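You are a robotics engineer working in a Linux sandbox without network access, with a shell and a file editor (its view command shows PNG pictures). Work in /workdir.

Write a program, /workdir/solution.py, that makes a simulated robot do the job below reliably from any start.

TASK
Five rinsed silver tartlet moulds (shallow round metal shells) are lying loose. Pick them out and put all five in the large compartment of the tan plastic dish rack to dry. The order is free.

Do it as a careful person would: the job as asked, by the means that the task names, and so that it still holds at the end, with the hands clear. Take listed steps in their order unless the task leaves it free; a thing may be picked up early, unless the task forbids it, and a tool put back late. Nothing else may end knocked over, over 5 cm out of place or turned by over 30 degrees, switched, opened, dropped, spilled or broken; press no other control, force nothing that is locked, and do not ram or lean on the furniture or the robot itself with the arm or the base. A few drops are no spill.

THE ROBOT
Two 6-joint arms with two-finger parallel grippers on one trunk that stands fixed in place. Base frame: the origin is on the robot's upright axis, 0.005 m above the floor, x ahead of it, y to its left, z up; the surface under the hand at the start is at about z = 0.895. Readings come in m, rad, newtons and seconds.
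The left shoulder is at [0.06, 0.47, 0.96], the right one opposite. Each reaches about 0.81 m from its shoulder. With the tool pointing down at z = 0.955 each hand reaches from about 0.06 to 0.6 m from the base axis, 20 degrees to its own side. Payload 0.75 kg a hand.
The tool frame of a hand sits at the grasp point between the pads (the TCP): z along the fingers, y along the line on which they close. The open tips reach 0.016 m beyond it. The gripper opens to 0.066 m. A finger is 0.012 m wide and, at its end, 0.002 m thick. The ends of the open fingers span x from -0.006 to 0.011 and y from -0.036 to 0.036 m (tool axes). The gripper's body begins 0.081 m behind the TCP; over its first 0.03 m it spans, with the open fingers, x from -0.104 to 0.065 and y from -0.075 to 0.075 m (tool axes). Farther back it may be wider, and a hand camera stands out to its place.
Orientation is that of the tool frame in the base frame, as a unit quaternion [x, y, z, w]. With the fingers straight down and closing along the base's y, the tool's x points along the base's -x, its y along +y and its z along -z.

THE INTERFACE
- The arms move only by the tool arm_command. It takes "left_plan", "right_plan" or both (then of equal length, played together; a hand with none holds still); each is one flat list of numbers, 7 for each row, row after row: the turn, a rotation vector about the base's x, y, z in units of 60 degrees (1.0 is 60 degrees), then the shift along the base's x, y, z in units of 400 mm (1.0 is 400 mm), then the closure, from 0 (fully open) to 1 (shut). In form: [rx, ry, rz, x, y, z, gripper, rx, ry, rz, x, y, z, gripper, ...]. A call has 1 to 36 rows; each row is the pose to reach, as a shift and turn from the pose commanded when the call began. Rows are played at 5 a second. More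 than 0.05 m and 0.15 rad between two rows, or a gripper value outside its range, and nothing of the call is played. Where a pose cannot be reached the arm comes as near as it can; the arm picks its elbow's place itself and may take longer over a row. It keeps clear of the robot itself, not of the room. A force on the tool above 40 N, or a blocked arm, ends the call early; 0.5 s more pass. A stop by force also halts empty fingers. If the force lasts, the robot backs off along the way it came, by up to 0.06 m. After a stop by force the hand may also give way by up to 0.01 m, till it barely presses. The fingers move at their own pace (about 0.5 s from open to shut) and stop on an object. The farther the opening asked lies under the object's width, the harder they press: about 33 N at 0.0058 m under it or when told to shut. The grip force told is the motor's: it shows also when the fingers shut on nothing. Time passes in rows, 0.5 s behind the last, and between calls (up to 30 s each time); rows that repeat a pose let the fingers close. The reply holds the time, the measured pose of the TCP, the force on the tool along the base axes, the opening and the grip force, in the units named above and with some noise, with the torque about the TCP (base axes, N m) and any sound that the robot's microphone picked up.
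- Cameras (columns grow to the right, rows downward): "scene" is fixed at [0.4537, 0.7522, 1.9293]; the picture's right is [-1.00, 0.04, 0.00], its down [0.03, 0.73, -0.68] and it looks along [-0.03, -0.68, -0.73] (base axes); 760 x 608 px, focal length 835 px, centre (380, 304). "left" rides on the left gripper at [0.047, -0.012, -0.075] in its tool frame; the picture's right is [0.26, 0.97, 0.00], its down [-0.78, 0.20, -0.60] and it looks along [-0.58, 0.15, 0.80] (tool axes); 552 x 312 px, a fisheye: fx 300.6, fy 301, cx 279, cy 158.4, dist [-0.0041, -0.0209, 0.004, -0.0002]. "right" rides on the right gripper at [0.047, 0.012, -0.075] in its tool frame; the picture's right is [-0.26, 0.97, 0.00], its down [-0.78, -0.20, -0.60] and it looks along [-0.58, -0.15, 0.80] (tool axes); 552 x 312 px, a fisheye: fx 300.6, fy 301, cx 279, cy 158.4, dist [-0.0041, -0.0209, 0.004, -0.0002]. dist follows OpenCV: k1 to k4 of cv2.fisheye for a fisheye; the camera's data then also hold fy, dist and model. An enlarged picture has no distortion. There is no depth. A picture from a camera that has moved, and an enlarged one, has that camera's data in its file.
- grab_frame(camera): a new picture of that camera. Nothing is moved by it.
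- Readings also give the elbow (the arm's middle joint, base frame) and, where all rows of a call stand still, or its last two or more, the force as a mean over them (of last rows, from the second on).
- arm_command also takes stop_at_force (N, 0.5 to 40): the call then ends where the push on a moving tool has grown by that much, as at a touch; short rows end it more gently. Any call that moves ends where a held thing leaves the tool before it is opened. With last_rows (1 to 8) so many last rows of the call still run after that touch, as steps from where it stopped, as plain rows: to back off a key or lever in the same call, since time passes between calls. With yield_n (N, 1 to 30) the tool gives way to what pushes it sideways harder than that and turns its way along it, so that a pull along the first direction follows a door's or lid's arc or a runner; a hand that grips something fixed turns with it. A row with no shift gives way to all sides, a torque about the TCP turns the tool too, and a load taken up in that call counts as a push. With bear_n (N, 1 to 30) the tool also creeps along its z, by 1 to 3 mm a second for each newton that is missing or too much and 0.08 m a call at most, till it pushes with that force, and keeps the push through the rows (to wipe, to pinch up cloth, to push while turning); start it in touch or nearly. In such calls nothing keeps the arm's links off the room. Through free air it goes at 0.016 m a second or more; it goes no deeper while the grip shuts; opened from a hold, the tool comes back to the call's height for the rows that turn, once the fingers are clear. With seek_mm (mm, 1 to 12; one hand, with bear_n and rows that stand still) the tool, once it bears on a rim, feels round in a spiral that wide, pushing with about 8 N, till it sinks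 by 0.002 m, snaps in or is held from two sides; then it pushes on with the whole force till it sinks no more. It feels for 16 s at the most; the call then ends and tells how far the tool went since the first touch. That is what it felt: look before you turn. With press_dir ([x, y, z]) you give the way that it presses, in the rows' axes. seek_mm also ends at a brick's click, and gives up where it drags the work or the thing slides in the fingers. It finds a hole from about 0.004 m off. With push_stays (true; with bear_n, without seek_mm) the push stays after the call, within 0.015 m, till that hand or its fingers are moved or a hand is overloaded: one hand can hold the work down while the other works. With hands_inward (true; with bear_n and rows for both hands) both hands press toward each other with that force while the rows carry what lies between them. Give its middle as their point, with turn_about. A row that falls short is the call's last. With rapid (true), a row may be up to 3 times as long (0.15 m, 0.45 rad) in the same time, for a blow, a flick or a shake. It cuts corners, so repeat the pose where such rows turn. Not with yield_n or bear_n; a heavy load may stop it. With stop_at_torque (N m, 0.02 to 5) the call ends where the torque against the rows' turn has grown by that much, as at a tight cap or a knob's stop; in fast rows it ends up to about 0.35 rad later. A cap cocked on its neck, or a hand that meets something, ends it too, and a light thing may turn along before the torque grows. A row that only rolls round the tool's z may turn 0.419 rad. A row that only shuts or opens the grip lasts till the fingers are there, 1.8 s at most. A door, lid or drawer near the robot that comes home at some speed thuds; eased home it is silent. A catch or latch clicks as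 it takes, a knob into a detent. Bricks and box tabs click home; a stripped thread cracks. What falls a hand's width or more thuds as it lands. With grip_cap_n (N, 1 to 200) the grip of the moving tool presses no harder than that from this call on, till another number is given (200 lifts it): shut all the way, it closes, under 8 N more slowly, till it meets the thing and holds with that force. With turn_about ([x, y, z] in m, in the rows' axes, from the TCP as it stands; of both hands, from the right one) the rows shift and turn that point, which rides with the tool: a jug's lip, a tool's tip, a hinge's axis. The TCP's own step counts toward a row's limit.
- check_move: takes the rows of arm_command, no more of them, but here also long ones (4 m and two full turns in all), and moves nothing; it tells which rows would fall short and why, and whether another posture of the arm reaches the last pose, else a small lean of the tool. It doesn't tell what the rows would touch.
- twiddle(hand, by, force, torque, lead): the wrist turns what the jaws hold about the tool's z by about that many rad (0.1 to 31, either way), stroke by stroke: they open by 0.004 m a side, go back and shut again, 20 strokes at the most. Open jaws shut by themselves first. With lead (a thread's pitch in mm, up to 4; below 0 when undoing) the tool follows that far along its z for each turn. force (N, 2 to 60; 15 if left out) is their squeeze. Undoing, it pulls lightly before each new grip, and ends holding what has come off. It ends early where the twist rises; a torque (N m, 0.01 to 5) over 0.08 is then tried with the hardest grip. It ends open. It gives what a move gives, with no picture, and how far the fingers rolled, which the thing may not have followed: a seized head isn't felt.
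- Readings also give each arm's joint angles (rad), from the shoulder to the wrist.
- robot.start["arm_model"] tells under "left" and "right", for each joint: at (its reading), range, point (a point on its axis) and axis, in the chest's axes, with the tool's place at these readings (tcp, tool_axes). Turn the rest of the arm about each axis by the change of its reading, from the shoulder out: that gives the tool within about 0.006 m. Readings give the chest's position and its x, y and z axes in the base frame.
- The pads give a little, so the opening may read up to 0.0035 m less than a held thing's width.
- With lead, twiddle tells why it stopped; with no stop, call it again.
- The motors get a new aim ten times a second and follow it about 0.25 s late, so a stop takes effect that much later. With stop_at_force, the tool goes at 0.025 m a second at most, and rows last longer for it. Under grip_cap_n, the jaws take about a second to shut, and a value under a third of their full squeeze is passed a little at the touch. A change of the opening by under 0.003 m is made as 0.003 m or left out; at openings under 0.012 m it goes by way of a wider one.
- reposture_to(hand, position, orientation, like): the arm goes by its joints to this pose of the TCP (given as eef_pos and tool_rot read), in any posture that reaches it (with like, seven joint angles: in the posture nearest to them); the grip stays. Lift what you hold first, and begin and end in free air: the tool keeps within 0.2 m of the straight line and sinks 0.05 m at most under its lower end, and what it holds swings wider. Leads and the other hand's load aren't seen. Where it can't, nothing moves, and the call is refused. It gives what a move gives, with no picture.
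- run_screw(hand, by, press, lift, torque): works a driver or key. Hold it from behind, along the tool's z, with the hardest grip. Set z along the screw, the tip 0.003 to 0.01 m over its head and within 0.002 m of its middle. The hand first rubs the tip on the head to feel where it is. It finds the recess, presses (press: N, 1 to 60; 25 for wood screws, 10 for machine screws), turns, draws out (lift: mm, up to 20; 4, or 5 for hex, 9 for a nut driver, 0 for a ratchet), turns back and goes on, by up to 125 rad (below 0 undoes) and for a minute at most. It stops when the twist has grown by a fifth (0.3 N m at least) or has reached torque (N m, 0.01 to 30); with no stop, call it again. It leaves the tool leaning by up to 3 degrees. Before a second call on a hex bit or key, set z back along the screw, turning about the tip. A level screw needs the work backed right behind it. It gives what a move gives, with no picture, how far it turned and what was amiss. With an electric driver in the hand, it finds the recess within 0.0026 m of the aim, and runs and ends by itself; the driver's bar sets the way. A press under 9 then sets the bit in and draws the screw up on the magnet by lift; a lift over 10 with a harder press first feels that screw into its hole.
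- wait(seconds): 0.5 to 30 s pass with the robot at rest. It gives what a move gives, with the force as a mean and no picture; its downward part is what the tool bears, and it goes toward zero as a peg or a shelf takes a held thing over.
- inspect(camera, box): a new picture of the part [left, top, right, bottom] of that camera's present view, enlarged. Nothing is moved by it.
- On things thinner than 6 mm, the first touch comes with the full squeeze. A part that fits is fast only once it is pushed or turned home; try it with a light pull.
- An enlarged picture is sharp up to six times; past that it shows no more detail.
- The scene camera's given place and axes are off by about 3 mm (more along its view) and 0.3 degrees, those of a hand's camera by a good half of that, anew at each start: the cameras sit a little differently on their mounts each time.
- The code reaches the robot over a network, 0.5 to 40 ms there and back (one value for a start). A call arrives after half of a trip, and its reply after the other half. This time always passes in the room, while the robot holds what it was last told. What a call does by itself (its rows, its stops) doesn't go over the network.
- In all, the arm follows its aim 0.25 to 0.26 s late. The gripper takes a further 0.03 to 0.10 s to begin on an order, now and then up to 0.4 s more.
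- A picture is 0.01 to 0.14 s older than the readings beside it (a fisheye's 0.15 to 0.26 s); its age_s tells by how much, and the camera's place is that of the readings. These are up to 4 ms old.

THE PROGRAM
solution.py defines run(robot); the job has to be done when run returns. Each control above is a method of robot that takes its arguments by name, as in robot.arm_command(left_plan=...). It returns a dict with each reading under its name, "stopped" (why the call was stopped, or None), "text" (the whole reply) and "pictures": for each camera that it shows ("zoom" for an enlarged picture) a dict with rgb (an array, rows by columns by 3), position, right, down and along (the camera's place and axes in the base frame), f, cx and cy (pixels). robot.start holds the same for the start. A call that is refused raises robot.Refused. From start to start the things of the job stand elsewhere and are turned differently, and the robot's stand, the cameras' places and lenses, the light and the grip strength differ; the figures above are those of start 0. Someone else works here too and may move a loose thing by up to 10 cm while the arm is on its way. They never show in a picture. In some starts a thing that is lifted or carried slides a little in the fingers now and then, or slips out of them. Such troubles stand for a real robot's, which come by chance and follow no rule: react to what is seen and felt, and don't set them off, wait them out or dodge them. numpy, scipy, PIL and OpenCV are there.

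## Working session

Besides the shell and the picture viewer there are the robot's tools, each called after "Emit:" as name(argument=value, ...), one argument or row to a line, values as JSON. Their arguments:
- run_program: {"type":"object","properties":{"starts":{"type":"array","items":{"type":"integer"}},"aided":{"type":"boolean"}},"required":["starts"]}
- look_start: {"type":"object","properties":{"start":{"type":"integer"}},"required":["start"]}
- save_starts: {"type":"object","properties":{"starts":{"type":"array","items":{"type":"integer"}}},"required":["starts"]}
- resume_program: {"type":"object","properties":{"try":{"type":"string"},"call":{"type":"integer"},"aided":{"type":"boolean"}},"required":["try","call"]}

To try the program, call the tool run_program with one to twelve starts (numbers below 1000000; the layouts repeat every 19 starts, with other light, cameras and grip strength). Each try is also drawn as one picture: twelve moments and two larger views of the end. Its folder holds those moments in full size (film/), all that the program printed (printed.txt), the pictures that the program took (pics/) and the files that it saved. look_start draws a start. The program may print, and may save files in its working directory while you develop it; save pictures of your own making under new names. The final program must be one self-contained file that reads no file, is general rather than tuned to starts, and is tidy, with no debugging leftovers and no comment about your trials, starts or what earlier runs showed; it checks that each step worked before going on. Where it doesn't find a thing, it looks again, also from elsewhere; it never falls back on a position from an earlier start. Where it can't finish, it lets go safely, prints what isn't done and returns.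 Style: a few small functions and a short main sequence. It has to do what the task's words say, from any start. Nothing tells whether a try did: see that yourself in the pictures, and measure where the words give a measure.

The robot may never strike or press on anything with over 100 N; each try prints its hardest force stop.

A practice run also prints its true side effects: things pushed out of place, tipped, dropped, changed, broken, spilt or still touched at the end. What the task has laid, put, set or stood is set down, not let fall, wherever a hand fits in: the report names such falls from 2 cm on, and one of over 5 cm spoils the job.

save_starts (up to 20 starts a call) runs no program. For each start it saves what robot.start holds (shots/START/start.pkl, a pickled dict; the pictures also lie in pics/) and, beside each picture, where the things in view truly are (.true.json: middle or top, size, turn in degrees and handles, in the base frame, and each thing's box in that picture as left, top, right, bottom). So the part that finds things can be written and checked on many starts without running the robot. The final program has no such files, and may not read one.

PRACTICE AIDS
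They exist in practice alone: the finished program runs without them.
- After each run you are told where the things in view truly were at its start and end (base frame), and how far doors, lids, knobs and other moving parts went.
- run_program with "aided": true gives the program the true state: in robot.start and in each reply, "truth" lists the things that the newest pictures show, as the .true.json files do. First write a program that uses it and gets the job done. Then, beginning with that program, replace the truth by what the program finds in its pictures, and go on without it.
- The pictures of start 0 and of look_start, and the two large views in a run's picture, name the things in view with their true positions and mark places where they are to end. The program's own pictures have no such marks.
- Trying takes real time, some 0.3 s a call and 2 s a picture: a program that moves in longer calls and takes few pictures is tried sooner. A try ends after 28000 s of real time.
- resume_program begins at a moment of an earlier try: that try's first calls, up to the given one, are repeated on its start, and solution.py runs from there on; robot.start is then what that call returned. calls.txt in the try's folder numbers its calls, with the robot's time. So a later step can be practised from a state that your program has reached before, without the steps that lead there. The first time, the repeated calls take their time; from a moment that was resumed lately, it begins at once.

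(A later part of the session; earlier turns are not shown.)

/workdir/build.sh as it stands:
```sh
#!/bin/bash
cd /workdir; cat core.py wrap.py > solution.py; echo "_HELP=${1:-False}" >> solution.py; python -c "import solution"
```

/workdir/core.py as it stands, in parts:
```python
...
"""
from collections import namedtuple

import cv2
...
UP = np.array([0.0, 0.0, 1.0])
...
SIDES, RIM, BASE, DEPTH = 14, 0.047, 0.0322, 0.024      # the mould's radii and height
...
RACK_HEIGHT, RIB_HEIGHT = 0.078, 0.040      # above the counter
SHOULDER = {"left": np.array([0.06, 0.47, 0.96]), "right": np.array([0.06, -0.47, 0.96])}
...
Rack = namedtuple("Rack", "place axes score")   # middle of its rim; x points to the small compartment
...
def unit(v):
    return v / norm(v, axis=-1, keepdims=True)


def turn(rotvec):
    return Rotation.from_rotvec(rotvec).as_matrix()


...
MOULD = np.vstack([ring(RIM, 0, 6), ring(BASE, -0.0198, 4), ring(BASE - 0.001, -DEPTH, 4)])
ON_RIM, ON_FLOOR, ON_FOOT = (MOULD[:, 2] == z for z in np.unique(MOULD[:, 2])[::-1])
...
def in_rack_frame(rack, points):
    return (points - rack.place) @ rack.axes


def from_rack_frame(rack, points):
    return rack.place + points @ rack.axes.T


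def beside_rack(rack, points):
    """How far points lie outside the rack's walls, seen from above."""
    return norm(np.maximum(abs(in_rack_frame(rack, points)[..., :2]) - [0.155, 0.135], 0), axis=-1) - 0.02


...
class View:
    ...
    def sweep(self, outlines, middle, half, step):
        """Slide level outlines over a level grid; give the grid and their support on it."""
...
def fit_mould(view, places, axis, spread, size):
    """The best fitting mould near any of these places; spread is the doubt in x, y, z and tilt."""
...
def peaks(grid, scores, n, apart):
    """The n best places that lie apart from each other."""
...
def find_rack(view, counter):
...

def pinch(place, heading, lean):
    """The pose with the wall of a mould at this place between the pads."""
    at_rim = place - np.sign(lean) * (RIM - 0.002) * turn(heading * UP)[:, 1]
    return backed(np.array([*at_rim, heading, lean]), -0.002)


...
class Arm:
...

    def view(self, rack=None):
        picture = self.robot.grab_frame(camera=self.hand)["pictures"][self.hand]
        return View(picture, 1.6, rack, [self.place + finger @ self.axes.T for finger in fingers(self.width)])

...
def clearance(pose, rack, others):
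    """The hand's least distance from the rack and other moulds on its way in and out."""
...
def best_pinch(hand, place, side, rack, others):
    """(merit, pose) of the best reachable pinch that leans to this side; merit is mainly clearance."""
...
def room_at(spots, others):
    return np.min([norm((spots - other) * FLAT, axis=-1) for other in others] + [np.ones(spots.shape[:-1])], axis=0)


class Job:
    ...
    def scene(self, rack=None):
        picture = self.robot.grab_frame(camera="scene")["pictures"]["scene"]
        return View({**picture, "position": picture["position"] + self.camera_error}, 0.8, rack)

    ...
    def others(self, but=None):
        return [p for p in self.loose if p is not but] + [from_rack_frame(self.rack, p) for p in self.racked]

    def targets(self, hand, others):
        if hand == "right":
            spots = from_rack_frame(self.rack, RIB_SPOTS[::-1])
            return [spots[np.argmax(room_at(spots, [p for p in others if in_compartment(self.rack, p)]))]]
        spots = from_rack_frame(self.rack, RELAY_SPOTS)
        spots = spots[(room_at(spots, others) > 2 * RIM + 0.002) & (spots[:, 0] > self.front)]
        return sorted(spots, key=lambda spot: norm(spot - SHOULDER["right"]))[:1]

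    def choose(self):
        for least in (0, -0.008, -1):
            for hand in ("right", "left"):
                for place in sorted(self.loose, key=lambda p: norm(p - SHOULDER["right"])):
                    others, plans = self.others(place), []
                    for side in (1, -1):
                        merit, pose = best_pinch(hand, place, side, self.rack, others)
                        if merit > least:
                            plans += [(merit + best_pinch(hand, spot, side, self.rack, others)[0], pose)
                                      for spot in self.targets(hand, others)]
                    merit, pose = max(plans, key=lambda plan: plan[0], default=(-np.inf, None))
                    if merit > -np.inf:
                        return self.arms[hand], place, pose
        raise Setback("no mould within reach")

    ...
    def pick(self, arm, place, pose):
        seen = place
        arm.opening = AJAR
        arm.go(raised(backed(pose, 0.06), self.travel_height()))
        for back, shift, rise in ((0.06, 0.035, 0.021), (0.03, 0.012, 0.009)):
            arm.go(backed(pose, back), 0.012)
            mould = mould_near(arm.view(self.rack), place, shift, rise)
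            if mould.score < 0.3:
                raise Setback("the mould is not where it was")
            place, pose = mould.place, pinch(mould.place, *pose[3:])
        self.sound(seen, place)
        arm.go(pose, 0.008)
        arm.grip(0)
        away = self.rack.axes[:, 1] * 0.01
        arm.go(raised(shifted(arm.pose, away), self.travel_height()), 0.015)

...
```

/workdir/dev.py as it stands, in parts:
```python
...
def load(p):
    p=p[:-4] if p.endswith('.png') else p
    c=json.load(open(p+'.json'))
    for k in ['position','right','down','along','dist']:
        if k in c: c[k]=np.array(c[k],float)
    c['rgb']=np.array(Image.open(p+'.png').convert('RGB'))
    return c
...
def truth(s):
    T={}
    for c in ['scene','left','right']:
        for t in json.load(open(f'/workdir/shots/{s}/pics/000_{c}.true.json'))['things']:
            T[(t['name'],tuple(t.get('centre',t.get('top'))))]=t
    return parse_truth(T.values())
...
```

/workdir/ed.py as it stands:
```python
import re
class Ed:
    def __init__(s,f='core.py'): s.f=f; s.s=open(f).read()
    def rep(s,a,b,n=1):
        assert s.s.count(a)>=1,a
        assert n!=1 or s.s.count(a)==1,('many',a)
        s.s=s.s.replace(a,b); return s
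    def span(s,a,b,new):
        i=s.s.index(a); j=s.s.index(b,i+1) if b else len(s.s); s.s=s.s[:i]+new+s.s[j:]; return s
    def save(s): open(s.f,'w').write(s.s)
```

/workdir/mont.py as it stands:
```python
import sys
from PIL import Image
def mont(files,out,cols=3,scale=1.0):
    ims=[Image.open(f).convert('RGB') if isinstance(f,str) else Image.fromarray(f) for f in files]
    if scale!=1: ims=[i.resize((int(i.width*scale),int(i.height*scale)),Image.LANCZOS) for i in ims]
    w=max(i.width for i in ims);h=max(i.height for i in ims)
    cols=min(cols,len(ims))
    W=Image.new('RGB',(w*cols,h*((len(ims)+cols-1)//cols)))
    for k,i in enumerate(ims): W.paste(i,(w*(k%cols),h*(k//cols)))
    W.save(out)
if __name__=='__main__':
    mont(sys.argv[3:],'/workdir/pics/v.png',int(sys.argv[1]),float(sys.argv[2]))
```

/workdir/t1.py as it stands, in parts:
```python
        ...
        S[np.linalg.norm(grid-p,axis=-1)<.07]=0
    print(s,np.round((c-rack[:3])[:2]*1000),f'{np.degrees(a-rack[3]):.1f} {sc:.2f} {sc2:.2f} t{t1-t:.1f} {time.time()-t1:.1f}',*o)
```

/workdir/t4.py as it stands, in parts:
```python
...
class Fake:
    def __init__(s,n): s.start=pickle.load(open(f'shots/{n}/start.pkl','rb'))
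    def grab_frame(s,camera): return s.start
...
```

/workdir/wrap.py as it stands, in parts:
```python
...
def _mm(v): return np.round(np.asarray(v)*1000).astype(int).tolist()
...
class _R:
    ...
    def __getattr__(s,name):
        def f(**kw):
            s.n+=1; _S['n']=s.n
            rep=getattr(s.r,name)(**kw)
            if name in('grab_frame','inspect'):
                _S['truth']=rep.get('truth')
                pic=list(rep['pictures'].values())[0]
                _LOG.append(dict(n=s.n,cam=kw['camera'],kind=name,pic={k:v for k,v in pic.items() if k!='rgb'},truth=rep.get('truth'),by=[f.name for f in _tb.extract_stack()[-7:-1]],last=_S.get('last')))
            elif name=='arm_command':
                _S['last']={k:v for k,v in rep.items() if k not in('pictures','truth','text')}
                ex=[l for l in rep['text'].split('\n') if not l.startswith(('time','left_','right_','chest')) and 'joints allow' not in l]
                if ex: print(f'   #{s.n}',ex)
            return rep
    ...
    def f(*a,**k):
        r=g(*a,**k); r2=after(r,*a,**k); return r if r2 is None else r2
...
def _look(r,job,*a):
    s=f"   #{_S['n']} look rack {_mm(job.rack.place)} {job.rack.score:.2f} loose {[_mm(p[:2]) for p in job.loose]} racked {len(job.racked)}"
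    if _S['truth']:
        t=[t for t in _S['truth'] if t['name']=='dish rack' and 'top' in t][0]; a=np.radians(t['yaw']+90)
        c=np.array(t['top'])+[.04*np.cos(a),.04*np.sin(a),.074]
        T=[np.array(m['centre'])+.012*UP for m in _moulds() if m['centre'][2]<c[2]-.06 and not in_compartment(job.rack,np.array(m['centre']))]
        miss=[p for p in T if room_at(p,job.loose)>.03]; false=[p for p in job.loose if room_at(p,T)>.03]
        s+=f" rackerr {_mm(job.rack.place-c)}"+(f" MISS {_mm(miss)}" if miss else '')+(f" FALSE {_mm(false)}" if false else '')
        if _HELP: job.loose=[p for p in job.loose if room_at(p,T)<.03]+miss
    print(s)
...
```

View /workdir/start0/pics/000_scene.png

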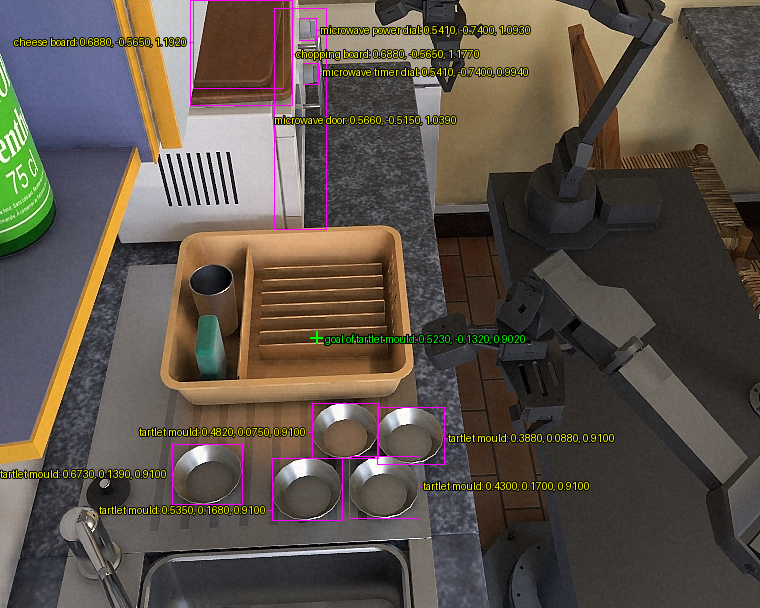

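```bash
cd /workdir && ls runs/006_start0 runs/006_start0/film; cat runs/006_start0/log.txt | head -60; nproc; free -g; python -c "
import json
print(json.dumps(json.load(open('shots/0/pics/000_scene.true.json')))[:2500])"
```

```text
runs/006_start0:
calls.txt
film
film.png
log.pkl
log.txt
pics
printed.txt
solution.py

runs/006_start0/film:
00_0s.png
01_22s.png
02_55s.png
03_80s.png
04_99s.png
05_139s.png
06_163s.png
07_214s.png
08_256s.png
09_299s.png
10_360s.png
11_360s.png
   #3 look rack [561, -146, 978] 0.86 loose [[531, 156], [478, 64], [426, 158], [385, 75], [670, 128], [450, 339]] racked 0 rackerr [-2, -14, 2] FALSE [[450, 339, 924]]
#3 CHOOSE right [385, 75, 924] [-71.  31.]
   #6 near [393, 93, 920] sc 0.82 tilt 3 err [5, 6, -2] ttilt 0
   #8 near [393, 92, 920] sc 0.75 tilt 1 err [5, 4, -2] ttilt 0
   #9 go err [0, 1, 0] 0.008
   #12 held [395, 90, 1031] sc 0.70 tilt 4 err [7, 1, -5] ttilt 2 tool [-6, 41, 23] w 0.0036
   #13 look rack [569, -129, 974] 0.84 loose [[539, 174], [679, 145], [434, 175], [488, 79], [458, 357]] racked 0 rackerr [7, 2, -2] FALSE [[458, 357, 920]]
   #16 held [588, -88, 992] sc 0.76 tilt 2 err [3, 2, -4] ttilt 5 tool [-5, 40, 20] w 0.0036
   #17 go err [-1, 1, 0] 0.008
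   #19 go err [2, 2, 2] 0.008
   #20 near [586, -80, 955] sc 0.81 tilt 2 err [5, 3, -7] ttilt 0
   #23 look rack [570, -129, 974] 0.80 loose [[434, 175], [539, 174], [488, 80], [679, 145], [455, 356]] racked 1 rackerr [7, 2, -2] FALSE [[455, 356, 920]]
#23 CHOOSE left [488, 80, 920] [ 68. -31.]
   #26 near [486, 79, 914] sc 0.79 tilt 2 err [2, 4, -8] ttilt 0
   #28 near [488, 80, 913] sc 0.72 tilt 0 err [5, 5, -9] ttilt 0
   #29 go err [0, -1, 5] 0.008
   #32 held [489, 85, 1026] sc 0.69 tilt 3 err [1, -1, -5] ttilt 3 tool [3, -40, 20] w 0.0017
   #33 look rack [570, -131, 971] 0.68 loose [[539, 174], [679, 145], [434, 175], [458, 357]] racked 1 rackerr [7, 0, -5] FALSE [[458, 357, 917]]
   #36 held [368, 88, 947] sc 0.76 tilt 3 err [2, 1, -3] ttilt 1 tool [3, -40, 21] w 0.0017
   #37 go err [0, -1, 2] 0.008
   #39 go err [0, 1, -2] 0.008
   #40 near [370, 91, 924] sc 0.86 tilt 2 err [1, 5, 2] ttilt 5
   #43 look rack [570, -131, 971] 0.80 loose [[434, 175], [679, 145], [373, 91], [540, 174], [460, 357]] racked 1 rackerr [7, 1, -5] FALSE [[460, 357, 917]]
#43 CHOOSE right [373, 91, 917] [131. -31.]
   #46 near [370, 97, 913] sc 0.82 tilt 9 err [2, 10, -9] ttilt 5
   #48 near [367, 97, 917] sc 0.67 tilt 7 err [-1, 11, -5] ttilt 5
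   #49 go err [-1, 1, 0] 0.008
   #52 held [375, 109, 1017] sc 0.78 tilt 2 err [4, 10, -8] ttilt 1 tool [6, -40, 29] w 0.0017
   #53 look rack [570, -129, 971] 0.79 loose [[679, 147], [433, 176], [539, 176], [458, 359]] racked 1 rackerr [7, 2, -5] FALSE [[458, 359, 917]]
   #56 held [447, -233, 980] sc 0.83 tilt 7 err [6, -3, -6] ttilt 9 tool [4, -38, 26] w 0.0017
   #57 go err [1, 1, -1] 0.008
   #59 go err [-3, 0, 0] 0.008
   #60 near [454, -224, 958] sc 0.87 tilt 2 err [8, -2, -4] ttilt 0
   #63 look rack [570, -129, 971] 0.76 loose [[679, 147], [434, 177], [540, 176], [957, 133], [460, 359]] racked 2 rackerr [7, 2, -5] FALSE [[957, 133, 917], [460, 359, 917]]
#63 CHOOSE left [434, 177, 917] [-128.   31.]
   #66 near [432, 171, 914] sc 0.78 tilt 1 err [2, 1, -8] ttilt 0
   #68 near [434, 173, 915] sc 0.75 tilt 0 err [4, 2, -7] ttilt 0
   #69 go err [-1, 1, 5] 0.008
   #72 held [442, 178, 1020] sc 0.81 tilt 3 err [7, -2, -8] ttilt 1 tool [0, 42, 28] w 0.004
   #73 look rack [570, -131, 970] 0.74 loose [[679, 145], [539, 174], [441, 116], [460, 358]] racked 2 rackerr [7, 0, -6] FALSE [[441, 116, 916], [460, 358, 916]]
   #76 held [367, 93, 948] sc 0.79 tilt 3 err [-1, 6, 0] ttilt 1 tool [0, 37, 17] w 0.004
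   #77 go err [0, -1, 3] 0.008
   #79 go err [1, 0, -3] 0.008
   #80 near [371, 87, 921] sc 0.75 tilt 2 err [2, 6, -1] ttilt 5
   #83 look rack [570, -131, 970] 0.76 loose [[539, 174], [679, 145], [373, 84], [462, 357]] racked 2 rackerr [7, 0, -6] FALSE [[462, 357, 916]]
#83 CHOOSE right [373, 84, 916] [-69.  31.]
   #86 near [378, 86, 921] sc 0.80 tilt 2 err [8, 5, -1] ttilt 5
   #88 near [369, 88, 927] sc 0.73 tilt 7 err [-1, 8, 5] ttilt 5
   #89 go err [0, 0, 0] 0.008
   #92 held [379, 100, 1016] sc 0.74 tilt 1 err [8, 2, -4] ttilt 3 tool [-4, 40, 34] w 0.0017
   #93 look rack [570, -132, 971] 0.74 loose [[539, 172], [679, 143]] racked 2 rackerr [7, -1, -5]
   #96 held [451, -86, 967] sc 0.79 tilt 3 err [0, 1, -7] ttilt 4 tool [1, 37, 31] w 0.0017
   #97 go err [1, 0, 1] 0.008
   #99 go err [1, 1, 1] 0.008
   #100 near [452, -85, 953] sc 0.85 tilt 0 err [0, 5, -9] ttilt 0
   #103 look rack [570, -132, 971] 0.69 loose [[540, 172], [679, 143], [461, 356]] racked 3 rackerr [7, -1, -5] FALSE [[461, 356, 917]]
#103 CHOOSE left [540, 172, 917] [-122.   31.]
   #106 near [536, 171, 918] sc 0.80 tilt 1 err [0, 3, -4] ttilt 0
   #108 near [538, 172, 918] sc 0.78 tilt 1 err [3, 4, -4] ttilt 0
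   #109 go err [1, 2, 3] 0.008
2
               total        used        free      shared  buff/cache   available
Mem:               3           0           3           0           0           3
Swap:              0           0           0
{"time_s": 0.0, "things": [{"name": "tartlet mould", "centre": [0.388, 0.088, 0.91], "size": [0.096, 0.096, 0.024], "yaw": -92.0, "tilt": 0, "foot_top_z": [0.898, 0.922], "box": [377, 407, 444, 464]}, {"name": "dish rack", "top": [0.523, -0.132, 0.902], "size": [0.26, 0.22], "yaw": -89.0}, {"name": "tartlet mould", "centre": [0.43, 0.17, 0.91], "size": [0.096, 0.096, 0.024], "yaw": -89.0, "tilt": 0, "foot_top_z": [0.898, 0.922], "box": [349, 456, 419, 518]}, {"name": "tartlet mould", "centre": [0.482, 0.075, 0.91], "size": [0.096, 0.096, 0.024], "yaw": -89.0, "tilt": 0, "foot_top_z": [0.898, 0.922], "box": [312, 403, 378, 458]}, {"name": "tartlet mould", "centre": [0.535, 0.168, 0.91], "size": [0.096, 0.096, 0.024], "yaw": -89.0, "tilt": 0, "foot_top_z": [0.898, 0.922], "box": [272, 458, 342, 520]}, {"name": "tartlet mould", "centre": [0.673, 0.139, 0.91], "size": [0.096, 0.096, 0.024], "yaw": 89.0, "tilt": 0, "foot_top_z": [0.898, 0.922], "box": [172, 444, 242, 504]}, {"name": "microwave door", "centre": [0.566, -0.515, 1.039], "handles": [[0.515, -0.656, 1.039]], "moves": "turns", "axis": [0.0, 0.0, -1.0], "pivot": [0.55, -0.349, 1.033], "now": 0.0, "shut_open": [0.0, 100.0], "box": [274, 8, 326, 229]}, {"name": "microwave power dial", "centre": [0.541, -0.74, 1.093], "handles": [[0.541, -0.74, 1.093]], "moves": "turns", "axis": [1.0, 0.01, 0.0], "pivot": [0.554, -0.74, 1.093], "now": 180.0, "shut_open": [0.0, 180.0], "box": [299, 18, 316, 40]}, {"name": "microwave timer dial", "centre": [0.541, -0.74, 0.994], "handles": [[0.541, -0.74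, 0.994]], "moves": "turns", "axis": [1.0, 0.01, 0.0], "pivot": [0.554, -0.74, 0.994], "now": 0.0, "shut_open": [0.0, 300.0], "box": [303, 63, 318, 84]}, {"name": "chopping board", "centre": [0.688, -0.565, 1.177], "size": [0.38, 0.26, 0.014], "yaw": -87.0, "tilt": 0, "foot_top_z": [1.17, 1.185], "box": [190, 0, 292, 105]}, {"name": "cheese board", "centre": [0.688, -0.565, 1.192], "size": [0.33, 0.22, 0.014], "yaw": -92.0, "tilt": 0, "foot_top_z": [1.185, 1.199], "box": [193, 0, 283, 88]}]}
```

```bash
cd /workdir && cat > t8.py <<'EOF'
from dev import *; import core; from core import *
import time,sys
class Fake:
    def __init__(s,n): s.start=pickle.load(open(f'shots/{n}/start.pkl','rb'))
    def grab_frame(s,camera): return s.start
for s in range(19):
    M,rack=truth(s); job=Job(Fake(s)); t=time.time()
    view=job.scene(); view.rack=job.rack=find_rack(view,job.counter); t1=time.time()
    grid,scores=view.sweep([MOULD[~ON_FOOT]],from_rack_frame(job.rack,np.array([0,.1,DEPTH-RACK_HEIGHT])),(.4,.55),.002)
    o=[];f=[]; scores=scores*(beside_rack(job.rack,grid)>.035)
    for p in peaks(grid,scores,9,.06):
        sw=scores[0][norm(grid-p,axis=-1)<1e-6][0]
        m=fit_mould(view,[p],UP,[.002,.002,0,.05],40); _,r,b,sr,sb,tot=core.LAST
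        x=f'{sw:.2f}|{r:.2f},{b:.2f}|{sr:.1f},{sb:.1f}'.replace('0.','.').replace('|1.,1.','')
        if room_at(m.place,M)<.03: o.append((sw,x))
        else: f.append((sw,x+str(np.round(in_rack_frame(job.rack,p)[:2]*100).astype(int))))
    print(s,len(M),len(o),f'{job.rack.score:.2f}',*[x for _,x in sorted(o)[:2]],' X ',*[x for _,x in sorted(f)[::-1][:3]],f'{t1-t:.1f} {time.time()-t1:.1f}' if s==0 else '')
EOF
python t8.py
```

```text
0 5 5 0.88 .71|.56,.46|1.0,1.0 .72|.49,.46|1.0,1.0  X  .47|.11,.50|1.0,.8[25 28] .33|.26,.40|.5,.4[39 25] .33|.37,.42|.4,.2[-11  49] 1.8 0.9
1 5 5 0.74 .35|.59,.00|.4,.0 .58|.51,.45|.7,.5  X  .43|.12,.41|1.0,.6[25 28] .40|.25,.11|1.0,.6[-38  41] .37|.19,.23|.9,1.0[-34 -12] 
2 5 5 0.68 .74|.55,.59|1.0,1.0 .75|.58,.55|1.0,1.0  X  .44|.24,.31|.5,.8[-32  64] .44|.41,.54|.5,.5[-4 46] .35|.42,.38|.3,.3[38 11] 
3 5 5 0.60 .42|.54,.45|.5,.2 .45|.61,.44|.5,.3  X  .40|.14,.46|1.0,.6[24 28] .36|.29,.02|1.0,.6[-12  40] .34|.14,.28|1.0,1.0[-23  -3] 
4 5 5 0.63 .53|.60,.33|.7,.5 .55|.48,.33|1.0,.6  X  .34|.01,.52|1.0,.5[26 33] .32|.16,.24|1.0,.7[-21  34] .30|.15,.28|.6,.6[-33 -32] 
5 5 5 0.88 .68|.49,.66|1.0,1.0 .71|.57,.54|1.0,1.0  X  .48|.18,.48|1.0,1.0[25 28] .39|.41,.39|.5,.6[-11  45] .31|.20,.13|1.0,1.0[-28  42] 
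6 5 5 0.88 .73|.42,.41|1.0,1.0 .73|.41,.52|1.0,1.0  X  .53|.18,.51|1.0,1.0[25 28] .41|.51,.34|.5,.3[-11  44] .37|.66,.00|.4,.0[-12 -19] 
7 5 5 0.72 .47|.56,.61|.5,.3 .59|.41,.54|.7,.6  X  .46|.18,.54|1.0,.7[25 28] .31|.16,.25|1.0,.6[32 34] .31|.21,.15|1.0,.6[-35  56] 
8 5 5 0.90 .71|.52,.46|1.0,1.0 .72|.47,.58|1.0,1.0  X  .38|.71,.00|.4,.0[-11 -19] .35|.31,.42|.5,.4[-7 48] .33|.64,.00|.4,.0[  0 -19] 
9 5 5 0.78 .39|.61,.00|.4,.0 .47|.47,.40|.8,.5  X  .43|.11,.49|1.0,.6[25 28] .32|.29,-.01|1.0,.6[12 40] .31|.16,.05|1.0,.6[-35  61] 
10 5 5 0.92 .70|.55,.51|1.0,1.0 .75|.57,.64|1.0,1.0  X  .43|.50,.28|.5,.4[-11  43] .38|.12,.73|.6,.6[25 28] .38|.15,.34|1.0,.9[-32  31] 
11 5 5 0.80 .65|.46,.37|1.0,.7 .67|.48,.38|1.0,.7  X  .34|.26,.12|1.0,.7[ 1 48] .33|.19,.29|1.0,.8[-13  41] .31|.14,.27|.9,.7[-17  20] 
12 5 5 0.80 .67|.57,.49|1.0,.6 .71|.58,.45|1.0,.7  X  .37|.36,.07|.6,.5[-10  44] .37|.17,.29|1.0,.7[-22  34] .32|.20,.76|.5,.3[25 28] 
13 5 5 0.84 .50|.58,.57|.5,.4 .57|.50,.38|.7,.7  X  .54|.06,.51|1.0,.6[25 28] .36|.27,.05|1.0,.6[-32  62] .35|.30,-.01|1.0,.7[-20  42] 
14 5 5 0.82 .65|.56,.43|1.0,1.0 .72|.52,.59|1.0,1.0  X  .50|.19,.49|1.0,1.0[25 28] .44|.34,.08|1.0,1.0[-26  19] .34|.15,.21|1.0,1.0[-23  28] 
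15 5 5 0.90 .73|.49,.40|1.0,1.0 .73|.57,.37|1.0,1.0  X  .57|.18,.59|1.0,.8[25 28] .38|.68,.00|.4,.0[-12 -19] .37|.46,.19|.4,.2[-11  44] 
16 5 5 0.78 .66|.52,.44|1.0,.8 .67|.60,.47|1.0,.7  X  .51|.17,.62|1.0,.7[32 28] .35|.24,.11|1.0,.7[-29  15] .31|.32,.16|.5,.4[-3 47] 
17 5 5 0.74 .63|.59,.46|1.0,.8 .71|.56,.53|1.0,.8  X  .46|.12,.55|1.0,.7[25 28] .38|.31,.17|1.0,1.0[-12  43] .34|.25,.06|1.0,.7[-23   7] 
18 5 5 0.81 .68|.51,.45|1.0,.8 .69|.47,.45|1.0,.8  X  .54|.18,.66|1.0,.8[29 28] .37|.24,.21|1.0,.7[-30  12] .33|.46,.12|.4,.2[-5 49] 
```

```bash
cd /workdir && cat > t4.py <<'EOF'
from dev import *; import core; from core import *
import time
class Fake:
    def __init__(s,n): s.start=pickle.load(open(f'shots/{n}/start.pkl','rb'))
    def grab_frame(s,camera): return s.start
for s in range(19):
    M,rack=truth(s); job=Job(Fake(s)); t=time.time(); job.counter=rack[2]-RACK_HEIGHT
    job.front=min(m[0] for m in M)-.016
    t1=time.time(); job.rack=Rack(rack[:3],turn(rack[3]*UP),1); job.loose=M; seq=''
    try:
      while job.loose:
        arm,place,pose=job.choose(); job.loose=[p for p in job.loose if p is not place]
        spot=job.targets(arm.hand,job.others())[0]; me,po=best_pinch(arm.hand,spot,np.sign(pose[4]),job.rack,job.others())
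        seq+=f' {arm.hand[0]}{np.degrees(pose[4]):.0f}/{clearance(pose,job.rack,job.others())*1000:.0f}>{np.degrees(po[4]):.0f}/{clearance(po,job.rack,job.others())*1000:.0f}'
        if arm.hand=='left': job.loose.append(spot)
        else: job.racked.append(in_rack_frame(job.rack,spot))
        if len(seq)>150: break
    except Setback as e: seq+=' FAIL'
    print(s,np.round(rack[:2],2),round(np.degrees(rack[3])),seq)
    if s==6: print(np.round(in_rack_frame(job.rack,np.array(M))[:,:2],3).tolist())
EOF
python t4.py; python mont.py 3 0.6 shots/6/pics/000_scene.png shots/3/pics/000_scene.png shots/7/pics/000_scene.png shots/1/pics/000_scene.png shots/4/pics/000_scene.png shots/14/pics/000_scene.png
```

```text
0 [ 0.56 -0.13] 1  r-31/29>-31/39 r-47/26>-25/23 l31/24>31/76 r-31/27>-31/22 l31/78>31/76 r31/27>31/18 l31/42>31/76 r31/27>31/7
1 [ 0.51 -0.09] 1  r-31/24>-31/43 l-31/5>-31/37 r-31/23>-25/26 l31/73>31/79 r31/21>31/26 l31/78>31/79 r-31/23>-31/27 l31/72>31/79 r-31/23>-31/9
2 [ 0.56 -0.12] 10  r-31/24>-31/33 r-47/26>-31/30 l31/47>31/76 r31/31>31/19 l-31/24>-31/75 r-31/22>-31/19 l31/119>31/76 r31/31>31/9
3 [ 0.54 -0.14] 6  r-31/22>-31/36 r-31/31>-31/27 l31/40>31/79 r31/32>31/24 l31/21>31/79 r-31/30>-31/29 l31/106>31/79 r-31/30>-31/9
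4 [ 0.49 -0.08] -2  l-31/33>-31/50 r-37/20>-31/43 l-31/29>-31/50 r-37/20>-25/30 l-31/77>-31/72 r-37/20>-31/13 l-31/20>-31/72 r-37/20>-31/20 l-31/142>-31/72 r-37/20>-31/6
5 [ 0.52 -0.13] -4  r-31/22>-31/43 l-31/21>-31/21 l-31/21>-31/21 l-31/21>-31/21 l-31/21>-31/21 l-31/21>-31/21 l-31/21>-31/21 l-31/21>-31/21 l-31/21>-31/21 l-31/21>-31/21 l-31/21>-31/21
6 [ 0.6  -0.09] -6  r-43/20>-31/43 l-31/9>-31/48 l31/47>31/47 l31/47>31/47 l31/47>31/47 l31/47>31/47 l31/47>31/47 l31/47>31/47 l31/47>31/47 l31/47>31/47 l31/47>31/47 l31/47>31/47
[[-0.175, 0.22], [-0.132, 0.302], [-0.081, 0.208], [-0.027, 0.301], [0.111, 0.252]]
7 [ 0.55 -0.56] -6  r31/20>31/32 r-25/18>-31/30 r-31/34>-31/29 r-31/49>-31/20 r-31/31>-31/7
8 [ 0.52 -0.12] 2  r-31/24>-31/42 r-43/21>-31/28 l31/29>31/78 r31/22>31/22 l31/104>31/78 r-31/23>-31/29 l31/58>31/78 r-31/23>-31/6
9 [ 0.56 -0.04] 5  r-37/20>-31/42 l-31/10>-31/39 r-37/30>-25/2 l31/76>31/76 r-37/30>-31/17 l31/73>31/76 r-37/30>-31/13 l31/31>31/76 r-37/30>-31/7
10 [ 0.61 -0.17] 6  r31/20>31/32 r-31/26>-31/21 l31/34>31/78 r31/28>25/17 l31/93>31/78 r-31/27>-31/22 l37/32>31/78 r31/28>31/9
11 [ 0.49 -0.36] 3  r-31/35>-31/29 r-31/34>-31/21 r31/29>31/27 r-31/30>-31/29 r31/23>31/5
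12 [ 0.56 -0.12] 5  r-31/23>-31/36 r-43/32>-31/23 l31/32>31/78 r-31/30>-31/26 l-31/21>-31/77 r31/33>31/25 l31/105>31/78 r-31/30>-31/10
13 [ 0.56 -0.17] 3  r-31/21>-31/35 r-31/32>-31/29 l31/31>31/78 r31/33>31/23 l31/90>31/78 r-31/31>-31/29 l37/44>31/78 r31/33>31/6
14 [ 0.51 -0.1 ] -5  r-31/20>-31/43 l-31/5>-31/43 r-31/19>-25/30 l31/77>31/76 r31/17>31/21 l31/66>31/76 r-31/19>-31/20 l31/43>31/76 r-31/19>-31/6
15 [ 0.62 -0.17] 3  r-31/26>-31/33 r-37/21>-25/23 l31/27>31/77 r31/24>31/22 l31/84>31/77 r31/24>31/13 l43/62>31/77 r31/24>31/10
16 [ 0.54 -0.2 ] 11  r-31/29>-31/30 r-31/30>-31/30 r-31/32>-31/30 r-43/34>-31/26 l37/46>31/78 r-31/21>-31/5
17 [ 0.54 -0.2 ] -5  r-31/27>-31/41 r-31/23>-31/30 l31/24>31/77 r31/25>31/21 l-31/28>-31/77 r-31/26>-31/21 l31/96>31/77 r31/25>31/9
18 [ 0.54 -0.09] 14  r-31/30>-31/33 l-31/20>-31/50 r-31/23>-31/30 l31/75>31/78 r-31/23>-31/20 l-31/26>-31/77 r31/28>25/18 l31/136>31/78 r-31/23>-31/9
```

View /workdir/pics/v.png

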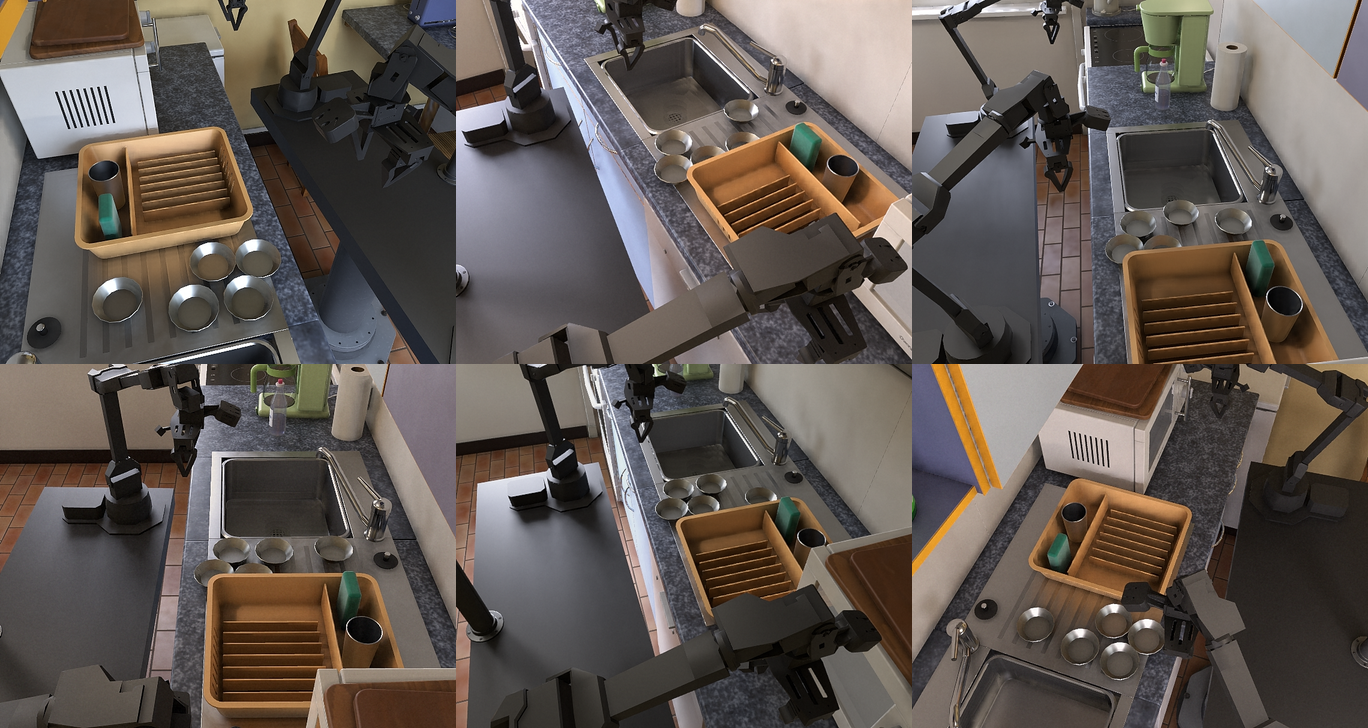

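```bash
cd /workdir && cat > e1.py <<'EOF'
from ed import Ed
e=Ed()
e.rep('from collections import namedtuple\n','import time\nfrom collections import namedtuple\n')
e.rep('''def pinch(place, heading, lean):
    """The pose with the wall of a mould at this place between the pads."""
    at_rim = place - np.sign(lean) * (RIM - 0.002) * turn(heading * UP)[:, 1]
''','''def pinch(place, heading, lean, axis=UP):
    """The pose with the wall of a mould at this place between the pads."""
    at_rim = place - np.sign(lean) * (RIM - 0.002) * unit(np.cross(axis, turn(heading * UP)[:, 0]))
''')
e.rep('pinch(mould.place, *pose[3:])','pinch(mould.place, *pose[3:], mould.axis)')
e.rep('''    def view(self, rack=None):
''','''    def view(self, rack=None):
        time.sleep(0.3)     # a picture is older than the readings beside it
''')
e.rep('''for spot in self.targets(hand, others)]''','''for spot in self.targets(hand, others)
                                      if hand == "right" or norm(spot - SHOULDER["right"]) < norm(place - SHOULDER["right"]) - 0.01]''')
e.save()
w=Ed('wrap.py')
w.rep("""                _S['truth']=rep.get('truth')
""","""                _S['truth']=rep.get('truth')
                if _S['truth'] and kw['camera']=='scene':
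                    now=[(t['name'][:7],np.array(t.get('centre',t.get('top'))),t.get('tilt')) for t in _S['truth']]
                    ch=[(n,_mm(p),tl) for n,p,tl in now if 'was' in _S and min([norm(p-q) for m,q,_ in _S['was'] if m==n]+[9])>0.004]
                    _S['was']=now
                    if ch: print(f'   #{s.n} TRUE changed',ch)
""")
w.save()
EOF
python e1.py && python t4.py | grep -E "^(4|5|6|9) " && ./build.sh True
```

```text
4 [ 0.49 -0.08] -2  l-31/33>-31/50 r-37/20>-31/43 l-31/29>-31/50 r-37/20>-25/30 l-31/77>-31/72 r-37/20>-31/13 l-31/20>-31/72 r-37/20>-31/20 l-31/142>-31/72 r-37/20>-31/6
5 [ 0.52 -0.13] -4  r-31/22>-31/43 l31/81>31/75 r-31/29>-31/30 l31/22>31/75 r-31/29>-31/25 l-31/29>-31/75 r31/31>31/29 l31/82>31/75 r-31/29>-31/8
6 [ 0.6  -0.09] -6  r-43/20>-31/43 l-31/9>-31/48 l31/41>31/30 l31/39>31/47 l-43/20>-31/23 FAIL
9 [ 0.56 -0.04] 5  r-37/20>-31/42 l-31/10>-31/39 r-37/30>-25/2 l31/76>31/76 r-37/30>-31/17 l31/73>31/76 r-37/30>-31/13 l31/31>31/76 r-37/30>-31/7
```

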